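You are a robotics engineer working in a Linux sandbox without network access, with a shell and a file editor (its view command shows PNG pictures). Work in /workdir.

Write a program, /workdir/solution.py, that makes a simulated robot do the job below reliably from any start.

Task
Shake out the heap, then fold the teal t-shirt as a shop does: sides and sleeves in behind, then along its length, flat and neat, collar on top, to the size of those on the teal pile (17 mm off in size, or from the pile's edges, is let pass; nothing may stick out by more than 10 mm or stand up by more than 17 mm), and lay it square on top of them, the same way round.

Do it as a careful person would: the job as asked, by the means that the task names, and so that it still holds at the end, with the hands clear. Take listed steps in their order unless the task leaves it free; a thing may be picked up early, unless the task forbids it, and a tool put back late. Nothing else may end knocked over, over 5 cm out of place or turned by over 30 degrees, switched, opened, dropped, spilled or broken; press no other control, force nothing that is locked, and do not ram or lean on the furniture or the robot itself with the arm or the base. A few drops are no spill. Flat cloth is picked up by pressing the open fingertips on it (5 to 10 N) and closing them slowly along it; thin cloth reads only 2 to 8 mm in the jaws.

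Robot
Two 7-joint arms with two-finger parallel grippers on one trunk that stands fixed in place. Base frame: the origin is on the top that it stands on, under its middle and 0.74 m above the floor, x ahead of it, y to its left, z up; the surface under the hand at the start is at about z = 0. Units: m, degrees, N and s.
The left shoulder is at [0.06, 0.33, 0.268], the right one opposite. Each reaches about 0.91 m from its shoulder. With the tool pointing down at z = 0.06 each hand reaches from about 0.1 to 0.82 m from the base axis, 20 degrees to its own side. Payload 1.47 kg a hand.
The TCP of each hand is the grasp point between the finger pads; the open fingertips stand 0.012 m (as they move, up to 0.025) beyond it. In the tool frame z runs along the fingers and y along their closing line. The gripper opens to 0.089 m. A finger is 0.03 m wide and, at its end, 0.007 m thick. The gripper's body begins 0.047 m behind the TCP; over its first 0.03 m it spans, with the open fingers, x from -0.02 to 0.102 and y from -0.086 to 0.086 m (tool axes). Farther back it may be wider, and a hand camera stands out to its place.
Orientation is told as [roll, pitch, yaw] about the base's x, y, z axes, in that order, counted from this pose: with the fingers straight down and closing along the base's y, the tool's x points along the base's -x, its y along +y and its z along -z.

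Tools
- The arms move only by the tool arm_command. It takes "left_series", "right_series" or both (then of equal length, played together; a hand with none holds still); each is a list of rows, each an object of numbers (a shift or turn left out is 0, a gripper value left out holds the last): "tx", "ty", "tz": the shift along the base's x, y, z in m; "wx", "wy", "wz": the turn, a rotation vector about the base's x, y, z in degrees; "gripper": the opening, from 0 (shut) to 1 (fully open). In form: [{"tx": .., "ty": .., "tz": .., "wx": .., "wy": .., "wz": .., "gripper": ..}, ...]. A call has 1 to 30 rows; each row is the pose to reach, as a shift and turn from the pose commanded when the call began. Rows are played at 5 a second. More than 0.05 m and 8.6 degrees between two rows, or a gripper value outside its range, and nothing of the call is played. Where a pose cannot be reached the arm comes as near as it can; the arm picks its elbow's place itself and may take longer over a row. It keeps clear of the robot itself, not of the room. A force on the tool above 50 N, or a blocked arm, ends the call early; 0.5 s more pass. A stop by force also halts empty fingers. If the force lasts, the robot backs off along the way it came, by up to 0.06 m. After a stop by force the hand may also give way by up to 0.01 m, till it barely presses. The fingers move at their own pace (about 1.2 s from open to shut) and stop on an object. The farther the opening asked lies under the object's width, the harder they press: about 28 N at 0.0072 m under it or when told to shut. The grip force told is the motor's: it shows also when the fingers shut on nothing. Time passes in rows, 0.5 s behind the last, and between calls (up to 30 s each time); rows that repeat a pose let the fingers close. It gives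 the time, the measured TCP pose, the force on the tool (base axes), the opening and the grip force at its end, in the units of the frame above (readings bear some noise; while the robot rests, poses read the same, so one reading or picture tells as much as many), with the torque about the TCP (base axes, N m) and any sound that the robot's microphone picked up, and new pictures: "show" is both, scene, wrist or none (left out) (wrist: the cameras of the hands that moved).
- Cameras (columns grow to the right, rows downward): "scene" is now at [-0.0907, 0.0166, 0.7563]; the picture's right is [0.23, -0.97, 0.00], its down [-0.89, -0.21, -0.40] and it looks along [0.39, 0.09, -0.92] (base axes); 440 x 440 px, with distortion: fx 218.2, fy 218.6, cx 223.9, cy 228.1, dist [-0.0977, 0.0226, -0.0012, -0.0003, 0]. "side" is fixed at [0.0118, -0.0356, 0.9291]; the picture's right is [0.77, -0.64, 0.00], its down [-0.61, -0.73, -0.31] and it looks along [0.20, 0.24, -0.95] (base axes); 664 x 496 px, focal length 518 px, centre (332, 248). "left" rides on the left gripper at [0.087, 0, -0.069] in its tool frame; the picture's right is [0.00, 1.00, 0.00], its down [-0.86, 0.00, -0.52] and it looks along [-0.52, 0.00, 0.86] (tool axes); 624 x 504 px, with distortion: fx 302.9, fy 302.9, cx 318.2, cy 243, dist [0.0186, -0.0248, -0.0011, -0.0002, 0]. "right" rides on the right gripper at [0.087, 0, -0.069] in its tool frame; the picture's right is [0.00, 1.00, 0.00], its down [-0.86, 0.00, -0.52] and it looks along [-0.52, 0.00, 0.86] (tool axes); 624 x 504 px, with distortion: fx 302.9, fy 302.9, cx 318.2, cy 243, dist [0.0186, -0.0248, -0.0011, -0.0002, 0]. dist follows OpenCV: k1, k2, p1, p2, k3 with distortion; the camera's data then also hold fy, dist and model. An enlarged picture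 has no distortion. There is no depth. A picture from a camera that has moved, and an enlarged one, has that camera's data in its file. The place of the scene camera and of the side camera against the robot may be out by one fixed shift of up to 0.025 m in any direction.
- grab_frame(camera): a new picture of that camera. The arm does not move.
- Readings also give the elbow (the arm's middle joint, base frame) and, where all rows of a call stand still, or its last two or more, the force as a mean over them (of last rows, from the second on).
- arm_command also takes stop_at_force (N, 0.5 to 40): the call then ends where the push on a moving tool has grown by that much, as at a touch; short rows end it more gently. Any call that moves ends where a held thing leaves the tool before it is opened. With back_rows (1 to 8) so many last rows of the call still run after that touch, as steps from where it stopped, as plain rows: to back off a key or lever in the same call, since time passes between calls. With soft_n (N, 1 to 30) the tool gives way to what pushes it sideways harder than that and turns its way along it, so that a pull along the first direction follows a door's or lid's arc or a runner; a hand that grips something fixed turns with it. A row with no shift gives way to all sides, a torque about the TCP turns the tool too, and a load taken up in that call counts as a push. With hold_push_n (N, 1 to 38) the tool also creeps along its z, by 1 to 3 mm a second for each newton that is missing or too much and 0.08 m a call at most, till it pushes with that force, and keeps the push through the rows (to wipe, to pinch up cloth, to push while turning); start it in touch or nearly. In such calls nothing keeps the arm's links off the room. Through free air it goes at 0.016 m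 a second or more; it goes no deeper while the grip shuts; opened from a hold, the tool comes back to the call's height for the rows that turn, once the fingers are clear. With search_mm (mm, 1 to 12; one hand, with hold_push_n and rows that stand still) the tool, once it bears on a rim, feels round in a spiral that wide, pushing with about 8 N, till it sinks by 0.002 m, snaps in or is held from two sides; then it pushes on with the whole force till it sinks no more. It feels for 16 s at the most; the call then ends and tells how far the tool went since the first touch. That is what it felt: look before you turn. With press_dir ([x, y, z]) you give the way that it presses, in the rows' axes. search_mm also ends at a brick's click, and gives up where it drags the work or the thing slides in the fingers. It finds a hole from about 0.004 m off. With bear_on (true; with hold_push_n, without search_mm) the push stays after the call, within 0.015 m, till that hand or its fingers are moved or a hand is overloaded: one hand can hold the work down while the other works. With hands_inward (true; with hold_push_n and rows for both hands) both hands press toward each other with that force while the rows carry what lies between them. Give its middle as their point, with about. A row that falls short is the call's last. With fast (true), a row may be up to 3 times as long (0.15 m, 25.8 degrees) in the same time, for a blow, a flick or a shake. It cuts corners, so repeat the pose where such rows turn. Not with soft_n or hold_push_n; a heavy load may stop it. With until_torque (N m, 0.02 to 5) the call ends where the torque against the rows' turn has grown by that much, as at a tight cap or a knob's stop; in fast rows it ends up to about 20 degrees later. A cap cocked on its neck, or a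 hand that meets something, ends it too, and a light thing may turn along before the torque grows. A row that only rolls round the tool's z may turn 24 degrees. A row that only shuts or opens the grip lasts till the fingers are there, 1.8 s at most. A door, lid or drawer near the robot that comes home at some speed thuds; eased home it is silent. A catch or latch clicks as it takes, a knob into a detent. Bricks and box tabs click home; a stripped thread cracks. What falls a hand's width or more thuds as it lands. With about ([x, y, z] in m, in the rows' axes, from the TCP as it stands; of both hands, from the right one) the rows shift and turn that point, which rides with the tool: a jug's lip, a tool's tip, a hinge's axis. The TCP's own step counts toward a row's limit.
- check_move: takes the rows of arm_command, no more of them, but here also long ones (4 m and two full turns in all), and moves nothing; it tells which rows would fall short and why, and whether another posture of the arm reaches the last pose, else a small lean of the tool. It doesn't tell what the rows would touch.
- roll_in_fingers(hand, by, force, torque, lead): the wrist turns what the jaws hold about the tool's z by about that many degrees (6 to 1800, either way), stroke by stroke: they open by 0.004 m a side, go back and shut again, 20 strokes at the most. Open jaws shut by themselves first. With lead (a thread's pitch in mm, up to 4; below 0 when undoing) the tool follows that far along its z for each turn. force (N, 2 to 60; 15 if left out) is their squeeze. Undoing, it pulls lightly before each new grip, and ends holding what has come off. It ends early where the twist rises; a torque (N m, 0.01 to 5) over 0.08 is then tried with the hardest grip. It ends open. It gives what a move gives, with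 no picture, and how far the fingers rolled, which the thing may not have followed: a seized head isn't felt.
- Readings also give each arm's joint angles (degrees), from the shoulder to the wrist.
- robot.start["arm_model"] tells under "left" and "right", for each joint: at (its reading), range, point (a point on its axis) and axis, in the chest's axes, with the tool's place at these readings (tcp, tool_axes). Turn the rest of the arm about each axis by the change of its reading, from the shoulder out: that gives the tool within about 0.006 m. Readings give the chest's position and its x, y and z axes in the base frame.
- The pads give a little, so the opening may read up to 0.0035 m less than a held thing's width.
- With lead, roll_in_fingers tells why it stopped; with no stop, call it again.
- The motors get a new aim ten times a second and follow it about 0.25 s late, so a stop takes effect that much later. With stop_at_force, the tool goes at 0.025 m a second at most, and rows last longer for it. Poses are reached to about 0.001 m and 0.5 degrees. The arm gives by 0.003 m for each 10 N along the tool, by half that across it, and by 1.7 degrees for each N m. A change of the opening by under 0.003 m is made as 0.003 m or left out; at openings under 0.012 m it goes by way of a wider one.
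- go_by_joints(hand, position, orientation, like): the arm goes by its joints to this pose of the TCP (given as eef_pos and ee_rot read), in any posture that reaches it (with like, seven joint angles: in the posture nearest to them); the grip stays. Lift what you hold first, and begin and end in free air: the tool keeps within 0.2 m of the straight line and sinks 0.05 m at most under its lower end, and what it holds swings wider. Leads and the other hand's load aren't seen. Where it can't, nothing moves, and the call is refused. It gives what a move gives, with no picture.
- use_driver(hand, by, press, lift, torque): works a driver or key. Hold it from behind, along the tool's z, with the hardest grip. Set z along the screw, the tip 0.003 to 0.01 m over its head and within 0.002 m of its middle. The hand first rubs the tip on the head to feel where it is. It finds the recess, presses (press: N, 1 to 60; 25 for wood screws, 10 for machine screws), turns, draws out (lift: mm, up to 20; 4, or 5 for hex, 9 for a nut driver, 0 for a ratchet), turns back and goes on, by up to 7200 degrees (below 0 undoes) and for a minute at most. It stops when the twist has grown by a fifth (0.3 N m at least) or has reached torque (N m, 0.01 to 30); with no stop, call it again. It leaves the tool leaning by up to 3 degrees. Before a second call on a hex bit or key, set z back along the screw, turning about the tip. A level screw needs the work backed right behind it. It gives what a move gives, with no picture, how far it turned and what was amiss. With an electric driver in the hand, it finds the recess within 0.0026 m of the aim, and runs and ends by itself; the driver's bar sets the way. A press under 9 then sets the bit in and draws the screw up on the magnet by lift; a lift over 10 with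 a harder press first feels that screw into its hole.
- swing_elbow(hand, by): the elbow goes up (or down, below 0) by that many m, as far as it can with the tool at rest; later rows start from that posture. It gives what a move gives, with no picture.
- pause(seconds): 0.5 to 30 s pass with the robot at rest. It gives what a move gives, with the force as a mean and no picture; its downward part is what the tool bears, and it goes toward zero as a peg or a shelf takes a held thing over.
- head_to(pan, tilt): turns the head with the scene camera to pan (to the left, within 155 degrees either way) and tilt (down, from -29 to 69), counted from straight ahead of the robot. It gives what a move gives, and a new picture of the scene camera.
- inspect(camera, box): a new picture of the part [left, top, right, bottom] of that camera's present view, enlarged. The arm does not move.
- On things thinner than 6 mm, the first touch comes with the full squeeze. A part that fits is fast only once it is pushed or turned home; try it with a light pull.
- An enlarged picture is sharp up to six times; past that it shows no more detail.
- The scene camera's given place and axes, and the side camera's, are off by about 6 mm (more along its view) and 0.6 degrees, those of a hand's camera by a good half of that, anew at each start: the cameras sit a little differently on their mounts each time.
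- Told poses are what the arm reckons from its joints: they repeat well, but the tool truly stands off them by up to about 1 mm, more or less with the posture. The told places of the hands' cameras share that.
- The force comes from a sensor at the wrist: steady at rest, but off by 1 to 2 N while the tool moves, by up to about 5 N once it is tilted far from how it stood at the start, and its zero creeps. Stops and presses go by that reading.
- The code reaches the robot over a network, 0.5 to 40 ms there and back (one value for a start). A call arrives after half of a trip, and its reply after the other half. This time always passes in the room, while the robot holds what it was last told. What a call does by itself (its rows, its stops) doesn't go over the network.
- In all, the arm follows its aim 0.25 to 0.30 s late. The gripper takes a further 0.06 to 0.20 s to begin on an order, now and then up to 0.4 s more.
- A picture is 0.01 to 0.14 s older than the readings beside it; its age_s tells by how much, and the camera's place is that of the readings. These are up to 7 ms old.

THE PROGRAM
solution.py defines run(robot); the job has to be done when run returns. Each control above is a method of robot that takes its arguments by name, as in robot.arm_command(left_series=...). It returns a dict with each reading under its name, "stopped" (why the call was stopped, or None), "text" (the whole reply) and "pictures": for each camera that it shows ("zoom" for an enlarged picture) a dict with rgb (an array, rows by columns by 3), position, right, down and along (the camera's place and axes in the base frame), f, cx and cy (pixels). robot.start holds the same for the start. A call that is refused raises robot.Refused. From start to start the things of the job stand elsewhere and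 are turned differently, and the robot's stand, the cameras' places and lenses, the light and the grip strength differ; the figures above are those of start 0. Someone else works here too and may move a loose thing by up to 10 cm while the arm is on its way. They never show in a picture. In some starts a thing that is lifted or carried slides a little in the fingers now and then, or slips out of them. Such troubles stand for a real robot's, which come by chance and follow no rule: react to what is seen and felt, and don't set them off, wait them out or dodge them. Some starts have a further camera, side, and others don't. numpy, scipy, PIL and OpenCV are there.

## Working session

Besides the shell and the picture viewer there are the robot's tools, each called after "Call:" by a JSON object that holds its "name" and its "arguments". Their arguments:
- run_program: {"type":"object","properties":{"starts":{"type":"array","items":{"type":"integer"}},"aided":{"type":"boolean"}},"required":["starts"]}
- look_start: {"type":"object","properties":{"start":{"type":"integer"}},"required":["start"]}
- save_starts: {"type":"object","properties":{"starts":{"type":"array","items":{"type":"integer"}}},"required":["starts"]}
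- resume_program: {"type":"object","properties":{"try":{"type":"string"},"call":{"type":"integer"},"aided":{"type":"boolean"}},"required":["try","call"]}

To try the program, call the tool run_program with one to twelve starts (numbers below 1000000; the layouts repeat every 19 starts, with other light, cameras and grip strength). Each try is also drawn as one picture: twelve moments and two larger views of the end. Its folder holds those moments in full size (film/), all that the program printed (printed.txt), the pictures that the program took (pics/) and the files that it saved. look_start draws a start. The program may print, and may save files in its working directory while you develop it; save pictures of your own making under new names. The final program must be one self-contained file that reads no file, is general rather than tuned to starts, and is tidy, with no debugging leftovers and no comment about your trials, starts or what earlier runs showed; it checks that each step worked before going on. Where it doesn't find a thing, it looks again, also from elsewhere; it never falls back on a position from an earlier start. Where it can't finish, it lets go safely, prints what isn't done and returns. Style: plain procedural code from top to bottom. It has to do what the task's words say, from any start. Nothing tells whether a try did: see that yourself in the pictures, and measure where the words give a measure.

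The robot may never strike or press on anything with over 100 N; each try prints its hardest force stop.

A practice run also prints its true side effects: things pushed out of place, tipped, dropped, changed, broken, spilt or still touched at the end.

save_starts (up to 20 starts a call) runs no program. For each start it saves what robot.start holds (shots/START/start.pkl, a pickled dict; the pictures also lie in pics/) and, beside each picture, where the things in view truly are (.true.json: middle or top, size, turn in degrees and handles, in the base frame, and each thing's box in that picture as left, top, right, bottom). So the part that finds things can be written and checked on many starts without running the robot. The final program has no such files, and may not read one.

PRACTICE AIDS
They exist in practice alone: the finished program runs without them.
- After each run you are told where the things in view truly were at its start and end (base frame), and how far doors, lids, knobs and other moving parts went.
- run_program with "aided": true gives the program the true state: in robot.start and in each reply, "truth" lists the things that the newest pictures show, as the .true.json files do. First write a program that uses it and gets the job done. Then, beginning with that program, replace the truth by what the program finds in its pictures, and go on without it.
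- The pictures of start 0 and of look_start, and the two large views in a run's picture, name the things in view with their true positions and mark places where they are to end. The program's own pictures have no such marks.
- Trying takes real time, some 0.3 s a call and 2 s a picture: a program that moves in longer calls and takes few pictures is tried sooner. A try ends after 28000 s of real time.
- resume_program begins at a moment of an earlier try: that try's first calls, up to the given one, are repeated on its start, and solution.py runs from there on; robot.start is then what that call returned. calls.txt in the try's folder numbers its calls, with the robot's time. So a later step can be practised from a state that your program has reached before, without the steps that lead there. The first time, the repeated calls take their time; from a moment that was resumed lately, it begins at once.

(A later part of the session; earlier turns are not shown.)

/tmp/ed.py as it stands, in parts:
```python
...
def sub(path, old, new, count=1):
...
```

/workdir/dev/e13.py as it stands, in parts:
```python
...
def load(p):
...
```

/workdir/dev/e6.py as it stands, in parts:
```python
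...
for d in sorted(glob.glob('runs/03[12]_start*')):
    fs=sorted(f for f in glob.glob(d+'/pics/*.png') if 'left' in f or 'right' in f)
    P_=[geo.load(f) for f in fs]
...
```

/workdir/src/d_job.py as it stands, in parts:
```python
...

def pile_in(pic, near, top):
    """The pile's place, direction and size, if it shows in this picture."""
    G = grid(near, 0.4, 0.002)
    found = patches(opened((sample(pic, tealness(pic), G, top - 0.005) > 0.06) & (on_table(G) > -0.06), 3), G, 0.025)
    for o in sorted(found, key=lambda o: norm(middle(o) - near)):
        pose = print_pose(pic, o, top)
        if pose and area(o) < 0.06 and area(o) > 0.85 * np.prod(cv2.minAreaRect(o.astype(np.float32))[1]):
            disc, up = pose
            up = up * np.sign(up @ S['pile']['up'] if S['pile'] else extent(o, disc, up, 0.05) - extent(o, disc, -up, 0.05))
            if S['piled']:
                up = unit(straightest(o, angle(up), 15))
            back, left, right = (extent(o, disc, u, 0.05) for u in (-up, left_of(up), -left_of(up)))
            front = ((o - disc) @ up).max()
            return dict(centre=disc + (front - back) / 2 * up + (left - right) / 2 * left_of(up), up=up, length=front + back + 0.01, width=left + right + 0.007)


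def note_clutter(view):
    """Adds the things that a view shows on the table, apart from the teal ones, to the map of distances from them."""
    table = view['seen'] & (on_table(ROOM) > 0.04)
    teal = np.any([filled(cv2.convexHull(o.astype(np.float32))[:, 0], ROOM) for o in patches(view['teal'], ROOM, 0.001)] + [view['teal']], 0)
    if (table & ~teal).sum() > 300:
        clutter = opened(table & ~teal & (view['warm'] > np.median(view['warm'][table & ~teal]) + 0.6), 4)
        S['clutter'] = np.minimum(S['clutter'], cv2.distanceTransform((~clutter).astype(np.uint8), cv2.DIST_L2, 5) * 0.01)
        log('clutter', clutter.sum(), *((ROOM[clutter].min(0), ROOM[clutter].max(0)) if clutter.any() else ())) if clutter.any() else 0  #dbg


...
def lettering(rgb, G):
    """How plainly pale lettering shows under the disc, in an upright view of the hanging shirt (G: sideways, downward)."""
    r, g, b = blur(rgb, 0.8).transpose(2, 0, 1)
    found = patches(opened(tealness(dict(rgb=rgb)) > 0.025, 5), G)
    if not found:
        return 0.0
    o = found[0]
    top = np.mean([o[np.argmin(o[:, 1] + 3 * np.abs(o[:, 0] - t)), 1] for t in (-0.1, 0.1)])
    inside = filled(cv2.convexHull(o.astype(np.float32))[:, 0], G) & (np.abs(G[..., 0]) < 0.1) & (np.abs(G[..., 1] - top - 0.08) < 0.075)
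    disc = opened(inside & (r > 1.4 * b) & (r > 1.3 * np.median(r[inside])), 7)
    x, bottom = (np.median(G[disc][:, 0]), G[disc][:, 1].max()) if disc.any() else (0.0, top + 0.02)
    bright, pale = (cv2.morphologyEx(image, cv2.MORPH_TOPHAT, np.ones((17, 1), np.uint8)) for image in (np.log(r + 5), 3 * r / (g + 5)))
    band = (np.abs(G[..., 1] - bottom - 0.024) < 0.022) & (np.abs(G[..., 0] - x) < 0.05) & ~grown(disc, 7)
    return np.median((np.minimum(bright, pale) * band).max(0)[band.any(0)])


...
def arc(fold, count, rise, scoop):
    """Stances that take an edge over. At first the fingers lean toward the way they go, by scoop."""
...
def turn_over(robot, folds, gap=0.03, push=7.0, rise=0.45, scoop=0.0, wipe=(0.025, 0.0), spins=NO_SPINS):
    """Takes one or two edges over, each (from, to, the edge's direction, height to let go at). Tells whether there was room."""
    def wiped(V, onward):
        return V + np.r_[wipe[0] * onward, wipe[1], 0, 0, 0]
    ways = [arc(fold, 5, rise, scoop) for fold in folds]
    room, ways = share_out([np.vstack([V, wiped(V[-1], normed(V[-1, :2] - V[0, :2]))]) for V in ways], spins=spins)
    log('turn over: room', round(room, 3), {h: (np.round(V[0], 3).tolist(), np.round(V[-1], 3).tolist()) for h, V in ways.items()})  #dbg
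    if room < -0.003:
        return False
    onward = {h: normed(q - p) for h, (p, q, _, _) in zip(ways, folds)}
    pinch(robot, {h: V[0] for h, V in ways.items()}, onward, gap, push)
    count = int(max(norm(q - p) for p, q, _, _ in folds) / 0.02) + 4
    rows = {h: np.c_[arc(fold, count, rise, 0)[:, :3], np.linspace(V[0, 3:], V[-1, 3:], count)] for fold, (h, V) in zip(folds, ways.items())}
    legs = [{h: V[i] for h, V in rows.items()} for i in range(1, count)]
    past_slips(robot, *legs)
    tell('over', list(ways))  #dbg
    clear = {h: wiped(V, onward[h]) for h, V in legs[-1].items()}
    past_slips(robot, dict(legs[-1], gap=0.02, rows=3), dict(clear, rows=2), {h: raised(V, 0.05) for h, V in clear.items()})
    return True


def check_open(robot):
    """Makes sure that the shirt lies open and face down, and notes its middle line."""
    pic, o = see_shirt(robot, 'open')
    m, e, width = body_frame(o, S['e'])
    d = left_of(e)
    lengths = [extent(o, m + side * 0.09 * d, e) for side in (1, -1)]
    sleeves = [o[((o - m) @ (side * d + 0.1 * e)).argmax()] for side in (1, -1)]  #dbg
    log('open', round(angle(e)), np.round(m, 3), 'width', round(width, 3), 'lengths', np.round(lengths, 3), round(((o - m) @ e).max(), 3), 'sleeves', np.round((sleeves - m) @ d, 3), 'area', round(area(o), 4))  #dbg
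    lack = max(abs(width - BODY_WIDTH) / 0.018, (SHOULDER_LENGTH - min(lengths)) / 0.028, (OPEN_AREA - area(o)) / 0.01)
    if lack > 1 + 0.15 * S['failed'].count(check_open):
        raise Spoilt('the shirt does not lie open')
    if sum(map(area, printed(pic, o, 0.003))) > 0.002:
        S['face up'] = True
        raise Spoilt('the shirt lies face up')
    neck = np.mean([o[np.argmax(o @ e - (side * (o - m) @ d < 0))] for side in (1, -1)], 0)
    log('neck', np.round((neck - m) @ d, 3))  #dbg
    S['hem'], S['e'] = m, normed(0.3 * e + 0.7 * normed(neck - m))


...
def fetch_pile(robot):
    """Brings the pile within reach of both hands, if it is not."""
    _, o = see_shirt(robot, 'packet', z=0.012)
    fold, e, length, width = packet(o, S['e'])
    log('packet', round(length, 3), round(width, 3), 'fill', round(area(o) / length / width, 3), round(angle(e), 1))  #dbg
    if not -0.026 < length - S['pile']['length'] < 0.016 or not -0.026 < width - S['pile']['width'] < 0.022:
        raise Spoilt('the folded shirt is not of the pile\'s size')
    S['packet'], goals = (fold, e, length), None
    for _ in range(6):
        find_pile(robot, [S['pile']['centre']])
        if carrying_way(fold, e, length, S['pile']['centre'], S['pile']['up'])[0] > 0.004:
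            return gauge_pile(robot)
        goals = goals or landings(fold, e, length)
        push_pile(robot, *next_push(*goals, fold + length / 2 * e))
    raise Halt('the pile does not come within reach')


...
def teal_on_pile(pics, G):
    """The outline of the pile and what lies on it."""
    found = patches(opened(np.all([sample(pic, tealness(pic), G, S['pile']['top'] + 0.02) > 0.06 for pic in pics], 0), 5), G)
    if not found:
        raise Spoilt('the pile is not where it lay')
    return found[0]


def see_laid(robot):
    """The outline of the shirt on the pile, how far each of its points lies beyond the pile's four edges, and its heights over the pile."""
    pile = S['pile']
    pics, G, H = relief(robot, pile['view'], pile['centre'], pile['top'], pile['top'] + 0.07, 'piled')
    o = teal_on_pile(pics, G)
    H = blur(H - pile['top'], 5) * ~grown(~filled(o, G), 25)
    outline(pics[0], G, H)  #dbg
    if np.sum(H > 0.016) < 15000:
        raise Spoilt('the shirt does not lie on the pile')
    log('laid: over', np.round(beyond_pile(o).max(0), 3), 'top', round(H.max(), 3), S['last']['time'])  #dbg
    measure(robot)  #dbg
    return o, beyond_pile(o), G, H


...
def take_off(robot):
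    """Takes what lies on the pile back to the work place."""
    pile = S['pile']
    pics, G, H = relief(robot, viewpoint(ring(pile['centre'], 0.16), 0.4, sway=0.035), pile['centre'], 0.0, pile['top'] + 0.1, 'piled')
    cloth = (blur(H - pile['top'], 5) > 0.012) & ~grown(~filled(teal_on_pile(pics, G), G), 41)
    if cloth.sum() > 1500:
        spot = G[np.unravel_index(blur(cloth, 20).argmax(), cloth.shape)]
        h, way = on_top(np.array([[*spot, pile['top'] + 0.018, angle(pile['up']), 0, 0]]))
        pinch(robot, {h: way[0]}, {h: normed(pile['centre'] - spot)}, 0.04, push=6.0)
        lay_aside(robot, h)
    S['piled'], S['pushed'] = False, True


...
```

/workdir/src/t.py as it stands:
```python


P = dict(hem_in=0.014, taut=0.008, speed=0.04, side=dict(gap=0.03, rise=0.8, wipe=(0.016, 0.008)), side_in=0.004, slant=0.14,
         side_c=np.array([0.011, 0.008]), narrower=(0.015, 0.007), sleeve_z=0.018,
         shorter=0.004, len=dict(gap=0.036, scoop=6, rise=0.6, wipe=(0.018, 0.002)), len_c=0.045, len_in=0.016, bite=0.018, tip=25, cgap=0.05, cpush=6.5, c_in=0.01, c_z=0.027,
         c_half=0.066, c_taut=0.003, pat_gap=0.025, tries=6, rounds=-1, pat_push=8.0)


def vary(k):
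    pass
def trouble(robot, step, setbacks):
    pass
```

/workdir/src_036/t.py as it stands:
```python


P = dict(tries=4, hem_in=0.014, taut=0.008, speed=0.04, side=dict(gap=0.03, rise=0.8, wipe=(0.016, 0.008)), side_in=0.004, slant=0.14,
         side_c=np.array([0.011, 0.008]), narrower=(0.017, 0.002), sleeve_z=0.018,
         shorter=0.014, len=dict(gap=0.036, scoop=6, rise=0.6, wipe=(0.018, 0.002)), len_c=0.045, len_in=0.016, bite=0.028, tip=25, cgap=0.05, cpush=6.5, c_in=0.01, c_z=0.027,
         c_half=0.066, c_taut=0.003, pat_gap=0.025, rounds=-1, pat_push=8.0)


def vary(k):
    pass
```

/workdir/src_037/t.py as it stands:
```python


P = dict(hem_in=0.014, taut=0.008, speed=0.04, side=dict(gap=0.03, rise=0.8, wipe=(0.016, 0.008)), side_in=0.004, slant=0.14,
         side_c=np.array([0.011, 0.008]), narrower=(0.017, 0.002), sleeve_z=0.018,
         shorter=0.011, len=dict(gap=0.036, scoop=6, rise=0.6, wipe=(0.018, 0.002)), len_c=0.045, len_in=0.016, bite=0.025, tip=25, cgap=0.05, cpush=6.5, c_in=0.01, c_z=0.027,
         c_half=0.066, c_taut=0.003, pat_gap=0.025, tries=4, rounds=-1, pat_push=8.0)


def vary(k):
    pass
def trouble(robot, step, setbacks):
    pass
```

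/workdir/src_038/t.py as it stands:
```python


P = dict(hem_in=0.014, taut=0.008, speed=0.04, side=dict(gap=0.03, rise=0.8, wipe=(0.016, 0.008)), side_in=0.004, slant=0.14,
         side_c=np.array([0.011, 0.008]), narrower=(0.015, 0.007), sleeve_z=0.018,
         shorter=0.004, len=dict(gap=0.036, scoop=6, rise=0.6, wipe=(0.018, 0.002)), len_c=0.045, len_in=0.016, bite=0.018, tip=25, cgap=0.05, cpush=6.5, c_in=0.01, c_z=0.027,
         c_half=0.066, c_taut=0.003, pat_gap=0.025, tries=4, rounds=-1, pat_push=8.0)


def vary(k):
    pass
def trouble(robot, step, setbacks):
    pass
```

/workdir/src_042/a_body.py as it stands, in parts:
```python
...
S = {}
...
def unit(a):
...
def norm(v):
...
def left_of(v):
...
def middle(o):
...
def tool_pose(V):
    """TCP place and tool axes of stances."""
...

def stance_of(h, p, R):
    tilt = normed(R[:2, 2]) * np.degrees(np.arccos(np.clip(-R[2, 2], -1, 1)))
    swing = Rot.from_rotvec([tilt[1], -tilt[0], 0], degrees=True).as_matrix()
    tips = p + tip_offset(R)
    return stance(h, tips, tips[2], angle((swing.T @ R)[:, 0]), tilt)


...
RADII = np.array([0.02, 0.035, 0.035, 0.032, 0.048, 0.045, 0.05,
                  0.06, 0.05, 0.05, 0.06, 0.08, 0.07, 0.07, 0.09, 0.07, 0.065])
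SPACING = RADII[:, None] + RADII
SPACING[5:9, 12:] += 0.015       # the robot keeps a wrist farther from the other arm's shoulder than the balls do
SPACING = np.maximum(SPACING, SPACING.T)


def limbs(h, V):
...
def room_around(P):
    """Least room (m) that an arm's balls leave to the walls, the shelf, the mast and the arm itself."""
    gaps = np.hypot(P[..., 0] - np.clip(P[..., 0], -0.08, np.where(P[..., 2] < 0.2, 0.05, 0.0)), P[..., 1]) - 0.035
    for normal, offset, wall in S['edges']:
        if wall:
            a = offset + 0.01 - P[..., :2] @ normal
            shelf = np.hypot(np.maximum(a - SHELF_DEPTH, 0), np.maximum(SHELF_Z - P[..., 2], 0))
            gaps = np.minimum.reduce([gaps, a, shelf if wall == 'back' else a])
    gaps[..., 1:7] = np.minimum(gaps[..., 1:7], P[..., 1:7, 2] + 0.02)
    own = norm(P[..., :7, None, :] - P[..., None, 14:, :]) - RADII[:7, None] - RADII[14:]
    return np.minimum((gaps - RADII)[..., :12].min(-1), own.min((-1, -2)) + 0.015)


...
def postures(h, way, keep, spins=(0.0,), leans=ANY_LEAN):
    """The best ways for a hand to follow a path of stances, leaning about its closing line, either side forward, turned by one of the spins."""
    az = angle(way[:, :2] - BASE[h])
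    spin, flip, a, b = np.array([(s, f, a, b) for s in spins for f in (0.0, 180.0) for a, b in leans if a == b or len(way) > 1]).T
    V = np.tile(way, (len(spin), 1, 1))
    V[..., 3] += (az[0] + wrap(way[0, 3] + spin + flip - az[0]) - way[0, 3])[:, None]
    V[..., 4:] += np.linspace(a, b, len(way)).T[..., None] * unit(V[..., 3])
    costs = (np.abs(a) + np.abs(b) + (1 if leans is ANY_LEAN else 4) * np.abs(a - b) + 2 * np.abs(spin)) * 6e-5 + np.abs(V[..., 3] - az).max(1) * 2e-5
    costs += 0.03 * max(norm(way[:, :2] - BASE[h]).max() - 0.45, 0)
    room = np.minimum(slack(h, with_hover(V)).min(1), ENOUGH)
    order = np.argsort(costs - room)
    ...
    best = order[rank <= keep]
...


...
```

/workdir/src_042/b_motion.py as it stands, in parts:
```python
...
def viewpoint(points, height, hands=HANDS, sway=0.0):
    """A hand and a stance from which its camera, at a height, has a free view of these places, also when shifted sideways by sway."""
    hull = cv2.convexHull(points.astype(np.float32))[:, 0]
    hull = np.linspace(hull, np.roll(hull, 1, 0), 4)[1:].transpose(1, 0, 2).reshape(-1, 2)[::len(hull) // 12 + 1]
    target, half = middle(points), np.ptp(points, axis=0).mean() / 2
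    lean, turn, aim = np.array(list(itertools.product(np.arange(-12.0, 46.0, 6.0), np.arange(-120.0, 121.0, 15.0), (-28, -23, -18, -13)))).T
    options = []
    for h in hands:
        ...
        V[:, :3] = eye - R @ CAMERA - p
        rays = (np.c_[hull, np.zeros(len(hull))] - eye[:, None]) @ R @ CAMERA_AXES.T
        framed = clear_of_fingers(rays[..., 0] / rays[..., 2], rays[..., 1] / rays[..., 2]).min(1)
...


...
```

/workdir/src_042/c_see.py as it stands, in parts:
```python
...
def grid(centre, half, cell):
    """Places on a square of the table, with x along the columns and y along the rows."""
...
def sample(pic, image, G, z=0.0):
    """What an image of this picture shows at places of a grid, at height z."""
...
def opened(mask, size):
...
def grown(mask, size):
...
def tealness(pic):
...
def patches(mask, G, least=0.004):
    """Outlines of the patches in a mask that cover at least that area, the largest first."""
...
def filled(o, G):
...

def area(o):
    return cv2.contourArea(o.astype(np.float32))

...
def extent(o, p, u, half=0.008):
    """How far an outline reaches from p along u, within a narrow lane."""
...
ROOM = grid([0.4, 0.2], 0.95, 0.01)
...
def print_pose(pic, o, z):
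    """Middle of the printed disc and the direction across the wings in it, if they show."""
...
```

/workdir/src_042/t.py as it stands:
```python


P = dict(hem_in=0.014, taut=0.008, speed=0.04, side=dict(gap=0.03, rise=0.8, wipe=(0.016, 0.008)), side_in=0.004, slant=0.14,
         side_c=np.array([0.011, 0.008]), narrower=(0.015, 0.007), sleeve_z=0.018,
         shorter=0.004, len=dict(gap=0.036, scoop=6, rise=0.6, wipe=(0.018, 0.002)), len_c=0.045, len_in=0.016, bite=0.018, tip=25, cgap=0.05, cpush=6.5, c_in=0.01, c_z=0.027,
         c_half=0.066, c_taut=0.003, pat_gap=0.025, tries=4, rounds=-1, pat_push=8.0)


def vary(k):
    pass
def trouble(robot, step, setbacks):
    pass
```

```bash
cd /workdir && python3 - <<'E'
exec(open('/tmp/ed.py').read())
# steadied
sub(A,'''def stance_of(h, p, R):''','''def steadied(V):
    """A path of stances, shifted so that the spot of the fingertips that bears first keeps to it while their lean changes."""
    across = tool_pose(V)[1][..., 0]
    edge = 0.015 * np.clip(6 * across[..., 2:], -1, 1)
    return np.concatenate([V[..., :2] - (edge - edge[..., :1, :]) * across[..., :2], V[..., 2:]], -1)


def stance_of(h, p, R):''')
sub(A,'''    V[..., 4:] += np.linspace(a, b, len(way)).T[..., None] * unit(V[..., 3])
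''','''    V[..., 4:] += np.linspace(a, b, len(way)).T[..., None] * unit(V[..., 3])
    V = steadied(V)
''')
sub(D,'''    rows = {h: np.c_[arc(fold, count, rise, 0)[:, :3], np.linspace(V[0, 3:], V[-1, 3:], count)] for fold, (h, V) in zip(folds, ways.items())}''',
'''    rows = {h: steadied(np.c_[arc(fold, count, rise, 0)[:, :3], np.linspace(V[0, 3:], V[-1, 3:], count)]) for fold, (h, V) in zip(folds, ways.items())}''')
# walls
sub(A,'''SPACING = np.maximum(SPACING, SPACING.T)
''','''SPACING = np.maximum(SPACING, SPACING.T)
WALL_DOUBT = np.where(np.arange(len(RADII)) > 8, 0.03, 0.0)       # an elbow swings toward walls that only the head has seen
''')
sub(A,"gaps = np.minimum.reduce([gaps, a, shelf if wall == 'back' else a])","gaps = np.minimum.reduce([gaps, a - WALL_DOUBT, shelf if wall == 'back' else a])")
# hull
sub(C,'''def area(o):''','''def hull(o):
    return cv2.convexHull(o.astype(np.float32))[:, 0]


def area(o):''')
sub(D,"filled(cv2.convexHull(o.astype(np.float32))[:, 0], ROOM)","filled(hull(o), ROOM)")
sub(D,"filled(cv2.convexHull(o.astype(np.float32))[:, 0], G)","filled(hull(o), G)")
sub(B,'''    hull = cv2.convexHull(points.astype(np.float32))[:, 0]
    hull = np.linspace(hull, np.roll(hull, 1, 0), 4)[1:].transpose(1, 0, 2).reshape(-1, 2)[::len(hull) // 12 + 1]
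''','''    rim = hull(points)
    rim = np.linspace(rim, np.roll(rim, 1, 0), 4)[1:].transpose(1, 0, 2).reshape(-1, 2)[::len(rim) // 12 + 1]
''')
sub(B,"np.c_[hull, np.zeros(len(hull))]","np.c_[rim, np.zeros(len(rim))]")
sub(D,'''    return found[0]


def see_laid''','''    return found[0]


def see_laid''')
sub(D,"~grown(~filled(o, G), 25)","~grown(~filled(hull(o), G), 25)")
sub(D,"~filled(teal_on_pile(pics, G), G)","~filled(hull(teal_on_pile(pics, G)), G)")
# gates
sub(D,'''    if not -0.026 < length - S['pile']['length'] < 0.016 or not -0.026 < width - S['pile']['width'] < 0.022:
''','''    if max(abs(length - S['pile']['length'] + 0.002), abs(width - S['pile']['width'] + 0.002)) > 0.014 * leniency(fetch_pile):
''')
sub(D,"    if lack > 1 + 0.15 * S['failed'].count(check_open):","    if lack > leniency(check_open):")
sub(D,'''def check_open(robot):''','''def leniency(step):
    """A step's checks are strict at first, and ease each time that it has failed."""
    return 1 + 0.15 * S['failed'].count(step)


def check_open(robot):''')
E
sed -i 's/narrower=(0.015, 0.007)/narrower=(0.013, 0.005)/; s/shorter=0.004/shorter=-0.003/' src/t.py; sh mk.sh; grep -h '^gauged' runs/043*/log.txt | sed 's/.*length/length/' | cut -c1-60 | tr '\n' ';'; echo; sed -n 1,200p dev/fake.py | grep -n 'edge\|wall' | head
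```

```text
length': 0.232, 'width': 0.192, 'top': 0.03} 1.2;length': 0.23, 'width': 0.184, 'top': 0.032} -6.8;length': 0.23, 'width': 0.19, 'top': 0.033} -3.4;length': 0.229, 'width': 0.184, 'top': 0.032} -23.3;length': 0.232, 'width': 0.191, 'top': 0.033} 31.9;length': 0.229, 'width': 0.184, 'top': 0.034} -29.1;length': 0.231, 'width': 0.189, 'top': 0.034} -14.0;length': 0.227, 'width': 0.182, 'top': 0.034} -18.7;length': 0.23, 'width': 0.184, 'top': 0.034} 150.5;length': 0.23, 'width': 0.184, 'top': 0.033} 150.5;length': 0.231, 'width': 0.195, 'top': 0.032} -4.2;length': 0.228, 'width': 0.184, 'top': 0.034} -39.5;length': 0.231, 'width': 0.195, 'top': 0.033} 0.6;length': 0.229, 'width': 0.184, 'top': 0.034} -41.1;length': 0.228, 'width': 0.191, 'top': 0.033} -7.4;length': 0.229, 'width': 0.184, 'top': 0.032} -29.7;length': 0.231, 'width': 0.185, 'top': 0.034} 155.3;length': 0.23, 'width': 0.185, 'top': 0.033} 155.2;length': 0.232, 'width': 0.191, 'top': 0.032} 19.4;length': 0.227, 'width': 0.182, 'top': 0.034} -18.5;length': 0.229, 'width': 0.19, 'top': 0.034} -4.9;length': 0.229, 'width': 0.184, 'top': 0.034} -38.8;length': 0.229, 'width': 0.189, 'top': 0.033} -26.3;length': 0.228, 'width': 0.185, 'top': 0.034} -51.7;
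93:    g['table_edges']=lambda *a:[(g['unit'](a),o,w) for a,o,w in(((0,.72,'back'),(180,.08,False),(-90,.46,'end')) if F.tee['centre'][0]<.3 else((45,1.05,'end'),(135,.41,'back'),(-135,.35,False),(-45,.4,False)))]
```

```bash
cd /workdir && ls runs/043_start107/pics | head -12; sed -n 1,30p dev/e13.py; python3 - <<'E'
import json
t=json.load(open(sorted(__import__('glob').glob('/workdir/shots/*/pics/*scene.true.json'))[3]))
for x in (t if isinstance(t,list) else t.get('things',t)): print(x)
E
```

```text
000_left.json
000_left.png
000_right.json
000_right.png
000_scene.json
000_scene.png
000_side.json
000_side.png
001_scene.json
001_scene.png
002_scene.json
002_scene.png
import pickle,sys,json,glob,time,os
for f in ('a_body','b_motion','c_see'): exec(open(f'src/{f}.py').read().replace("round(redder, 3))","round(redder, 3), LEN[i])").replace("lines.append((unit(a), (k - 200) * 0.01))","lines.append((unit(a), (k - 200) * 0.01)); LEN.append(round(found[k],2))"))
out=[]
def log(*a):
    if a[0].strip()=='edge': out.append(' '.join(map(str,a[1:])))
def load(p):
    d=json.load(open(p+'.json')); d={k:(np.array(v) if isinstance(v,list) else v) for k,v in d.items()}
    d['rgb']=cv2.imread(p+'.png')[...,::-1]; return d
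ks=[int(a) for a in sys.argv[1:]] or sorted([int(k) for k in os.listdir('shots') if int(k)>18],key=lambda k:(k%19,k))
for k in ks:
    run=sorted(glob.glob(f'runs/0*_start{k}'))[0]
    st=pickle.load(open(f'shots/{k}/start.pkl','rb'))
    S.update(model=st['arm_model'],chest=st['chest position'],last=st)
    pics=st['pictures']; LEN=[]; out.clear()
    heads=[pics['scene'],load(run+'/pics/001_scene'),load(run+'/pics/002_scene')]
    heads=[top_view(p,past_robot(p)) for p in heads]
    hands=[top_view(pics[h],past_robot(pics[h])&past_fingers(pics[h])) for h in HANDS]
    E=table_edges(heads,hands,np.array([0.25,0.1]))
    print(k%19,k,' | '.join(out),'=>',[(int(angle(n)),w) for n,o,w in E])
{'name': 'teal t-shirt', 'centre': [0.169, 0.057, 0.032], 'corners': [[0.052, 0.009, 0.008], [0.125, -0.041, 0.002], [0.269, 0.128, 0.004], [0.22, 0.158, 0.004]], 'top_z': 0.111, 'own_corners': [[0.165, 0.136, 0.001], [0.174, 0.064, 0.001], [0.071, 0.008, 0.001], [0.246, 0.112, 0.001]], 'lies_open': 0.2, 'neck': [0.147, -0.027, 0.005], 'box': [216, 213, 262, 267]}
```

```bash
cd /workdir && python3 - <<'E'
import json,glob
for f in sorted(glob.glob('/workdir/shots/*/pics/*.true.json')):
    t=json.load(open(f))
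    xs=[x for x in (t if isinstance(t,list) else t.get('things',t)) if x['name'].startswith('folded')]
    if len(xs)==2:
        print(f,xs); break
E
cat > dev/e15.py <<'E'
import sys,json,glob,re,ast
for f in ('a_body','b_motion','c_see'): exec(open(f'src/{f}.py').read())
def log(*a): pass
def load(p):
    d=json.load(open(p+'.json')); d={k:(np.array(v) if isinstance(v,list) else v) for k,v in d.items()}
    d['rgb']=cv2.imread(p+'.png')[...,::-1]; return d
for run in sorted(glob.glob('runs/043_*')):
    g=[l for l in open(run+'/log.txt') if l.startswith('gauged')][0]
    g=ast.literal_eval(g[7:g.rindex('}')+1]); near=np.array(g['centre']); u0=np.array(g['up'])
    res=[]
    for p in sorted(glob.glob(run+'/pics/*.png'))[6:12]:
        if 'scene' in p or 'zoom' in p: continue
        pic=load(p[:-4]); top=.034
        G=grid(near,0.25,0.002)
        for o in patches(opened(sample(pic,tealness(pic),G,top-.005)>0.06,3),G,0.025):
            if norm(middle(o)-near)>.03: continue
            pose=print_pose(pic,o,top)
            if not pose: continue
            disc,up=pose; up=up*np.sign(up@u0)
            res.append(np.round(1000*np.array([extent(o,disc,u,0.05) for u in (-up,left_of(up),-left_of(up))]+[((o-disc)@up).max()]+[(pic['position'][:2]-disc)@left_of(up)])).astype(int).tolist())
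    print(run[5:],res)
E
python3 dev/e15.py
```

```text
/workdir/shots/1/pics/000_left.true.json [{'name': 'folded teal t-shirt', 'centre': [0.264, -0.012, 0.031], 'size': [0.189, 0.229, 0.021], 'yaw': 64.0, 'tilt': 0, 'foot_top_z': [0.021, 0.042], 'box': [-29, -33, 52, 180]}, {'name': 'folded teal t-shirt', 'centre': [0.25, -0.012, 0.01], 'size': [0.189, 0.229, 0.021], 'yaw': 61.0, 'tilt': 0, 'foot_top_z': [-0.002, 0.022], 'box': [-10, -34, 63, 168]}]
043_start107 [[85, 94, 94, 140, 114], [84, 95, 95, 140, 150], [85, 93, 94, 142, 80]]
043_start109 [[83, 92, 94, 138, 95], [83, 93, 95, 138, 130], [83, 90, 93, 138, 61]]
043_start111 [[80, 91, 91, 141, 99], [83, 90, 91, 142, 65], [73, 92, 92, 142, 133]]
043_start114 [[84, 92, 94, 142, 89], [84, 90, 93, 141, 53], [84, 93, 94, 141, 124]]
043_start116 [[85, 89, 91, 140, 4], [85, 89, 91, 138, -23], [85, 89, 93, 140, 31]]
043_start117 [[83, 94, 93, 138, 140], [83, 95, 94, 138, 176], [84, 92, 94, 137, 105]]
043_start119 [[83, 94, 94, 137, 171], [82, 94, 94, 139, 165], [83, 94, 94, 135, 177]]
043_start120 [[84, 94, 95, 139, 130], [84, 96, 94, 139, 162], [84, 92, 94, 139, 98]]
043_start121 [[83, 87, 91, 136, 15], [83, 86, 90, 135, -9], [83, 88, 91, 138, 36]]
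043_start123 [[82, 91, 91, 140, 114], [82, 92, 93, 139, 148], [82, 89, 91, 139, 78]]
043_start124 [[84, 93, 93, 138, 116], [84, 94, 94, 137, 151], [84, 92, 92, 139, 84]]
043_start125 [[83, 93, 92, 136, 141], [84, 94, 88, 135, 167], [83, 92, 91, 136, 115]]
```

```bash
cd /workdir && python3 - <<'E'
exec(open('/tmp/ed.py').read())
sub(D,'''            front = ((o - disc) @ up).max()
            return dict(centre=disc + (front - back) / 2 * up + (left - right) / 2 * left_of(up), up=up, length=front + back + 0.01, width=left + right + 0.007)
''','''            front, flank = ((o - disc) @ up).max(), 0.05 * abs((pic['position'][:2] - disc) @ left_of(up))
            return dict(centre=disc + (front - back) / 2 * up + (left - right) / 2 * left_of(up), up=up,
                        length=front + back + ROUNDING, width=left + right - flank + ROUNDING)
''')
sub(D,'''def pile_in(pic, near, top):''','''ROUNDING = 0.0095       # by how much a folded shirt's rounded edges make it look smaller than it is


def pile_in(pic, near, top):''')
E
sed -i 's/narrower=(0.013, 0.005)/narrower=(0.012, 0.004)/' src/t.py; sh mk.sh; sed -n 80,125p dev/fake.py | cut -c1-260
```

```text
        rgb=look(tex*NOISE[...,None],0.003)
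        up=g['unit'](s.pile['yaw']+90); Q=at(.036)-s.pile['centre'][:2]; a,b=Q@up,Q@g['left_of'](up)
        pile=cv2.remap(PILE,(166-b*1050).astype('f4'),(158-a*1020).astype('f4'),cv2.INTER_LINEAR)
        rgb=np.where(((abs(a)<.11)&(abs(b)<.09))[...,None],pile,rgb)
        return dict(pictures={camera:dict(rgb=rgb.clip(0,255).astype('u1'),position=eye,right=A[0],down=A[1],along=A[2],f=303.,cx=318.,cy=243.)})
    def head_to(s,**k): return dict(s.rep(),pictures=s.start['pictures'])
def main(k,sign):
    os.makedirs('/tmp/fk%d'%k,exist_ok=True); os.chdir('/tmp/fk%d'%k); os.system('rm -f *')
    g={}; exec(compile(open('/workdir/solution.py').read(),'/workdir/solution.py','exec'),g); F=Fake(k,g); old=dict(g)
    g['vary']=lambda k:(old['vary'](k),g['P'].update(v=int(os.environ.get('V',0))))
    faces=[sign>0]
    g['note_mount']=lambda h,pic:g['S']['mount'].update({h:np.zeros(3)})
    g['front_shows']=lambda *a:faces.pop(0) if faces else sign<0
    g['table_edges']=lambda *a:[(g['unit'](a),o,w) for a,o,w in(((0,.72,'back'),(180,.08,False),(-90,.46,'end')) if F.tee['centre'][0]<.3 else((45,1.05,'end'),(135,.41,'back'),(-135,.35,False),(-45,.4,False)))]
    def lay(robot):
        old['spread'](robot); e=g['S']['e']; c=sum(V[:2] for V in F.held.values())/2; F.shirt(c-.28*e,e,True); F.lines=[]
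    def see(robot,name='',**k):
        if name=='turned': F.line(*[V[:2] for V in F.held.values()],0.01)
        return old['see_shirt'](robot,name,**k)
    def drag(robot,h,way):
        F.pile=dict(centre=g['S']['plan'][0],yaw=g['S']['plan'][1]-93); old['push_pile'](robot,h,way)
    def hem(robot):
        old['lay_by_hem'](robot); e=g['S']['e']; F.shirt(sum(V[:2] for V in F.held.values())/2-.02*e,e,False)
    def turn(robot,folds,**k):
        ok=old['turn_over'](robot,folds,**k)
        if ok and F.lines: F.shirt(F.m,F.e,False)
        elif ok: F.fold(*folds[0][:2])
        return ok
    def look(robot,points,height,hands=g['HANDS'],sway=0.0):
        if len(hands)==1:
            (V,)=F.held.values(); c=g['middle'](points); F.line(V[:2],V[:2]+(c-V[:2])*1.08)
        return old['look_from_above'](robot,points,height,hands,sway)
    def carry(robot):
        F.ontop=True; old['carry'](robot); F.mask[:]=False
    laid=[(.012,.03),(0,.045),(0,.03)]
    def see_laid(robot):
        pile=g['S']['pile']; _,G,H=g['relief'](robot,pile['view'],pile['centre'],.04,.06,'piled'); d,top=laid.pop(0)
        rim=g['through'](np.array([(1,1),(1,-1),(-1,-1),(-1,1),(1,1)])*[.1145+d,.0945+d],.002); o=pile['centre']+rim[:,:1]*pile['up']+rim[:,1:]*g['left_of'](pile['up'])
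        return o,(o-pile['centre'])@g['unit'](g['angle'](pile['up'])+g['EDGES']).T-[.1145,.0945,.0945,.1145],G,(top+.001*np.random.rand(*H.shape))*(g['off_pile'](G)<-.015)
    g.update(see_laid=see_laid,lay_by_hem=hem,spread=lay,see_shirt=see,push_pile=drag,turn_over=turn,look_from_above=look,carry=carry)
    for n in('lay_by_hem','spread','carry'): g[n].__name__=n
    g['STEPS']=tuple(g[f.__name__] for f in g['STEPS'])
    t=time.process_time(); g['run'](F); print(open('log.txt').read(),'calls',F.calls,'cpu',time.process_time()-t)
if __name__=='__main__': main(int(sys.argv[1]),int(sys.argv[2]))
```

```bash
cd /workdir && sed -i "s/(135,.41,'back')/(135,float(os.environ.get('W',.41)),'back')/" dev/fake.py && for w in .41 .45; do for k in 1 2 4 7 8; do echo "W $w k $k: $(W=$w python3 dev/fake.py $k 1 | grep 'work place\|!!\|tight\|turn over\|^carry\|hem room\|both ends\|travel room\|Error' | sed 's/{.*//; s/turn over: room/T/' | tr '\n' ';' | cut -c1-330)"; done; done
```

```text
W .41 k 1: work place [0.48 0.24] -20 -0.132;both ends: room 0.009 ;      tight 20.9 [array([ 0.025, -0.003]), array([ 0.025, -0.003])];both ends: room 0.023 ;      tight 55.7 [array([0.035, 0.002]), array([0.183, 0.146])];hem room 0.025 ;T 0.004 ;T 0.025 ;T 0.025 ;!! Spoilt the folded shirt is not of the pile's size ;work place [0.48 0.24
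W .41 k 2: work place [0.45 0.22] -10 -0.119;both ends: room 0.009 ;      tight 30.5 [array([ 0.065, -0.   ]), array([ 0.057, -0.   ])];both ends: room 0.025 ;      tight 63.9 [array([0.028, 0.001]), array([0.195, 0.076])];hem room 0.025 ;T 0.025 ;T 0.025 ;T 0.025 ;!! Spoilt the folded shirt is not of the pile's size ;work place [0.45 0.22
W .41 k 4: work place [0.48 0.24] -20 -0.132;both ends: room 0.011 ;      tight 19.7 [array([ 0.027, -0.001]), array([ 0.027, -0.001])];both ends: room 0.024 ;      tight 54.5 [array([0.034, 0.002]), array([0.184, 0.124])];hem room 0.025 ;T 0.004 ;T 0.025 ;T 0.025 ;!! Spoilt the folded shirt is not of the pile's size ;work place [0.48 0.24
W .41 k 7: work place [0.45 0.22] -10 -0.119;both ends: room 0.008 ;      tight 22.1 [array([ 0.025, -0.004]), array([ 0.025, -0.004])];both ends: room 0.025 ;      tight 55.1 [array([0.033, 0.001]), array([0.191, 0.179])];hem room 0.025 ;T 0.025 ;T 0.025 ;T 0.025 ;!! Spoilt the folded shirt is not of the pile's size ;work place [0.45 0.22
W .41 k 8: work place [0.46 0.24] -20 -0.129;both ends: room 0.01 ;      tight 20.9 [array([ 0.025, -0.002]), array([ 0.025, -0.002])];both ends: room 0.025 ;      tight 53.7 [array([0.035, 0.   ]), array([0.182, 0.134])];hem room 0.025 ;T 0.011 ;T 0.025 ;T 0.025 ;!! Spoilt the folded shirt is not of the pile's size ;work place [0.46 0.24]
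W .45 k 1: work place [0.48 0.24] -20 -0.132;both ends: room 0.009 ;      tight 20.9 [array([ 0.025, -0.003]), array([ 0.025, -0.003])];both ends: room 0.023 ;hem room 0.025 ;T 0.004 ;T 0.025 ;T 0.025 ;!! Spoilt the folded shirt is not of the pile's size ;work place [0.48 0.24] -20 -0.132;both ends: room 0.025 ;hem room 0.025 ;T 0.004 ;T 0
W .45 k 2: work place [0.45 0.22] -10 -0.119;both ends: room 0.008 ;      tight 23.3 [array([ 0.027, -0.004]), array([ 0.027, -0.004])];both ends: room 0.025 ;hem room 0.025 ;T 0.025 ;T 0.025 ;T 0.025 ;!! Spoilt the folded shirt is not of the pile's size ;work place [0.45 0.22] -10 -0.119;both ends: room 0.025 ;hem room 0.025 ;T 0.025 ;T 0
W .45 k 4: work place [0.48 0.24] -20 -0.132;both ends: room 0.011 ;      tight 19.7 [array([ 0.027, -0.001]), array([ 0.027, -0.001])];both ends: room 0.024 ;hem room 0.025 ;T 0.004 ;T 0.025 ;T 0.025 ;!! Spoilt the folded shirt is not of the pile's size ;work place [0.48 0.24] -20 -0.132;both ends: room 0.025 ;hem room 0.025 ;T 0.004 ;T 0
W .45 k 7: work place [0.45 0.22] -10 -0.119;both ends: room 0.009 ;      tight 23.2 [array([ 0.025, -0.003]), array([ 0.025, -0.003])];both ends: room 0.025 ;hem room 0.025 ;T 0.025 ;T 0.025 ;T 0.025 ;!! Spoilt the folded shirt is not of the pile's size ;work place [0.45 0.22] -10 -0.119;both ends: room 0.025 ;hem room 0.025 ;T 0.025 ;T 0
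W .45 k 8: work place [0.46 0.24] -20 -0.129;both ends: room 0.011 ;      tight 23.2 [array([ 0.025, -0.001]), array([ 0.025, -0.001])];both ends: room 0.025 ;hem room 0.025 ;T 0.011 ;T 0.025 ;T 0.025 ;!! Spoilt the folded shirt is not of the pile's size ;work place [0.46 0.24] -20 -0.129;both ends: room 0.025 ;hem room 0.025 ;T 0.011 ;T 0
```

```bash
cd /workdir && sed -i "s/    faces=\[sign>0\]/    faces=[sign>0]; g['leniency']=lambda step:3/" dev/fake.py && for k in 1 2 0 16; do echo "k $k: $(python3 dev/fake.py $k $(( k==1||k==2 ? 1 : -1 )) | grep 'work place\|!!\|tight\|turn over\|^carry\|^packet\|travel room\|Error\|^end' | sed 's/{.*//; s/turn over: room/T/' | tr '\n' ';' | cut -c1-430)"; done; grep -h 'tight' runs/043*/log.txt | cut -c1-120; grep -h 'work place' runs/03[678]*/log.txt runs/04*/log.txt | grep -v ' -180\| 180' | sort | uniq -c
```

```text
k 1: work place [0.48 0.24] -20 -0.132;      tight 20.9 [array([ 0.025, -0.003]), array([ 0.025, -0.003])];      tight 55.7 [array([0.035, 0.002]), array([0.183, 0.146])];T 0.004 ;T 0.025 ;T 0.025 ;packet 0.251 0.188 fill 0.943 -20.1;carry 0.014 ;end t 228.1 | l [0.377, 0.513, 0.225] F0.0 gap 0.089 q[-3, -26, -24, 141, -12, 58, 10] | r [0.425, -0.349, 0.225] F0.0 gap 0.089 q[2, -23, -5, 141, -2, 56, 2];
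k 2: work place [0.45 0.22] -10 -0.119;      tight 30.5 [array([ 0.065, -0.   ]), array([ 0.057, -0.   ])];      tight 63.9 [array([0.028, 0.001]), array([0.195, 0.076])];T 0.025 ;T 0.025 ;T 0.025 ;packet 0.251 0.187 fill 0.945 -10.3;carry 0.023 ;   travel room 0.001 2;      tight 165.8 [array([0.049, 0.001]), array([0.179, 0.001])];      tight 170.3 [array([ 0.001, -0.001])];end t 230.5 | l [0.377, 0.513, 0.225] F0.0 gap 0.089 q[-
k 0: work place [0.41 0.  ] -180 -0.096;T 0.025 ;T 0.025 ;T 0.023 ;      tight 155.7 [array([0.113, 0.092]), array([ 0.011, -0.002])];packet 0.251 0.181 fill 0.943 -179.5;carry 0.004 ;end t 297.8 | l [0.377, 0.513, 0.225] F0.0 gap 0.089 q[-45, -24, 13, 141, 7, 57, -5] | r [0.425, -0.349, 0.225] F0.0 gap 0.089 q[0, -23, -3, 141, -1, 56, 1];
k 16: work place [0.41 0.  ] -180 -0.096;T 0.025 ;T 0.025 ;T 0.022 ;packet 0.25 0.183 fill 0.946 -179.5;      tight 168.2 [array([0.128, 0.113]), array([ 0.009, -0.004])];carry 0.022 ;end t 298.8 | l [0.377, 0.513, 0.225] F0.0 gap 0.089 q[-71, -30, 37, 141, 21, 60, -17] | r [0.425, -0.349, 0.225] F0.0 gap 0.089 q[0, -23, -3, 141, -1, 56, 1];
      tight 281.3 [array([0.03 , 0.021]), array([ 0.009, -0.002])]
      tight 242.0 [array([0.06, 0.06]), array([ 0.053, -0.006])]
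      1 work place [0.43 0.23] -20 -0.126
     10 work place [0.45 0.22] -10 -0.119
      1 work place [0.45 0.22] -10 -0.12
      1 work place [0.45 0.24] -20 -0.126
      1 work place [0.45 0.26] -20 -0.143
      2 work place [0.45 0.28] 0 -0.126
      2 work place [0.46 0.24] -20 -0.127
      2 work place [0.46 0.24] -20 -0.129
      2 work place [0.48 0.24] -20 -0.132
      1 work place [0.48 0.26] -10 -0.131
      4 work place [0.52 0.14] -10 -0.099
```

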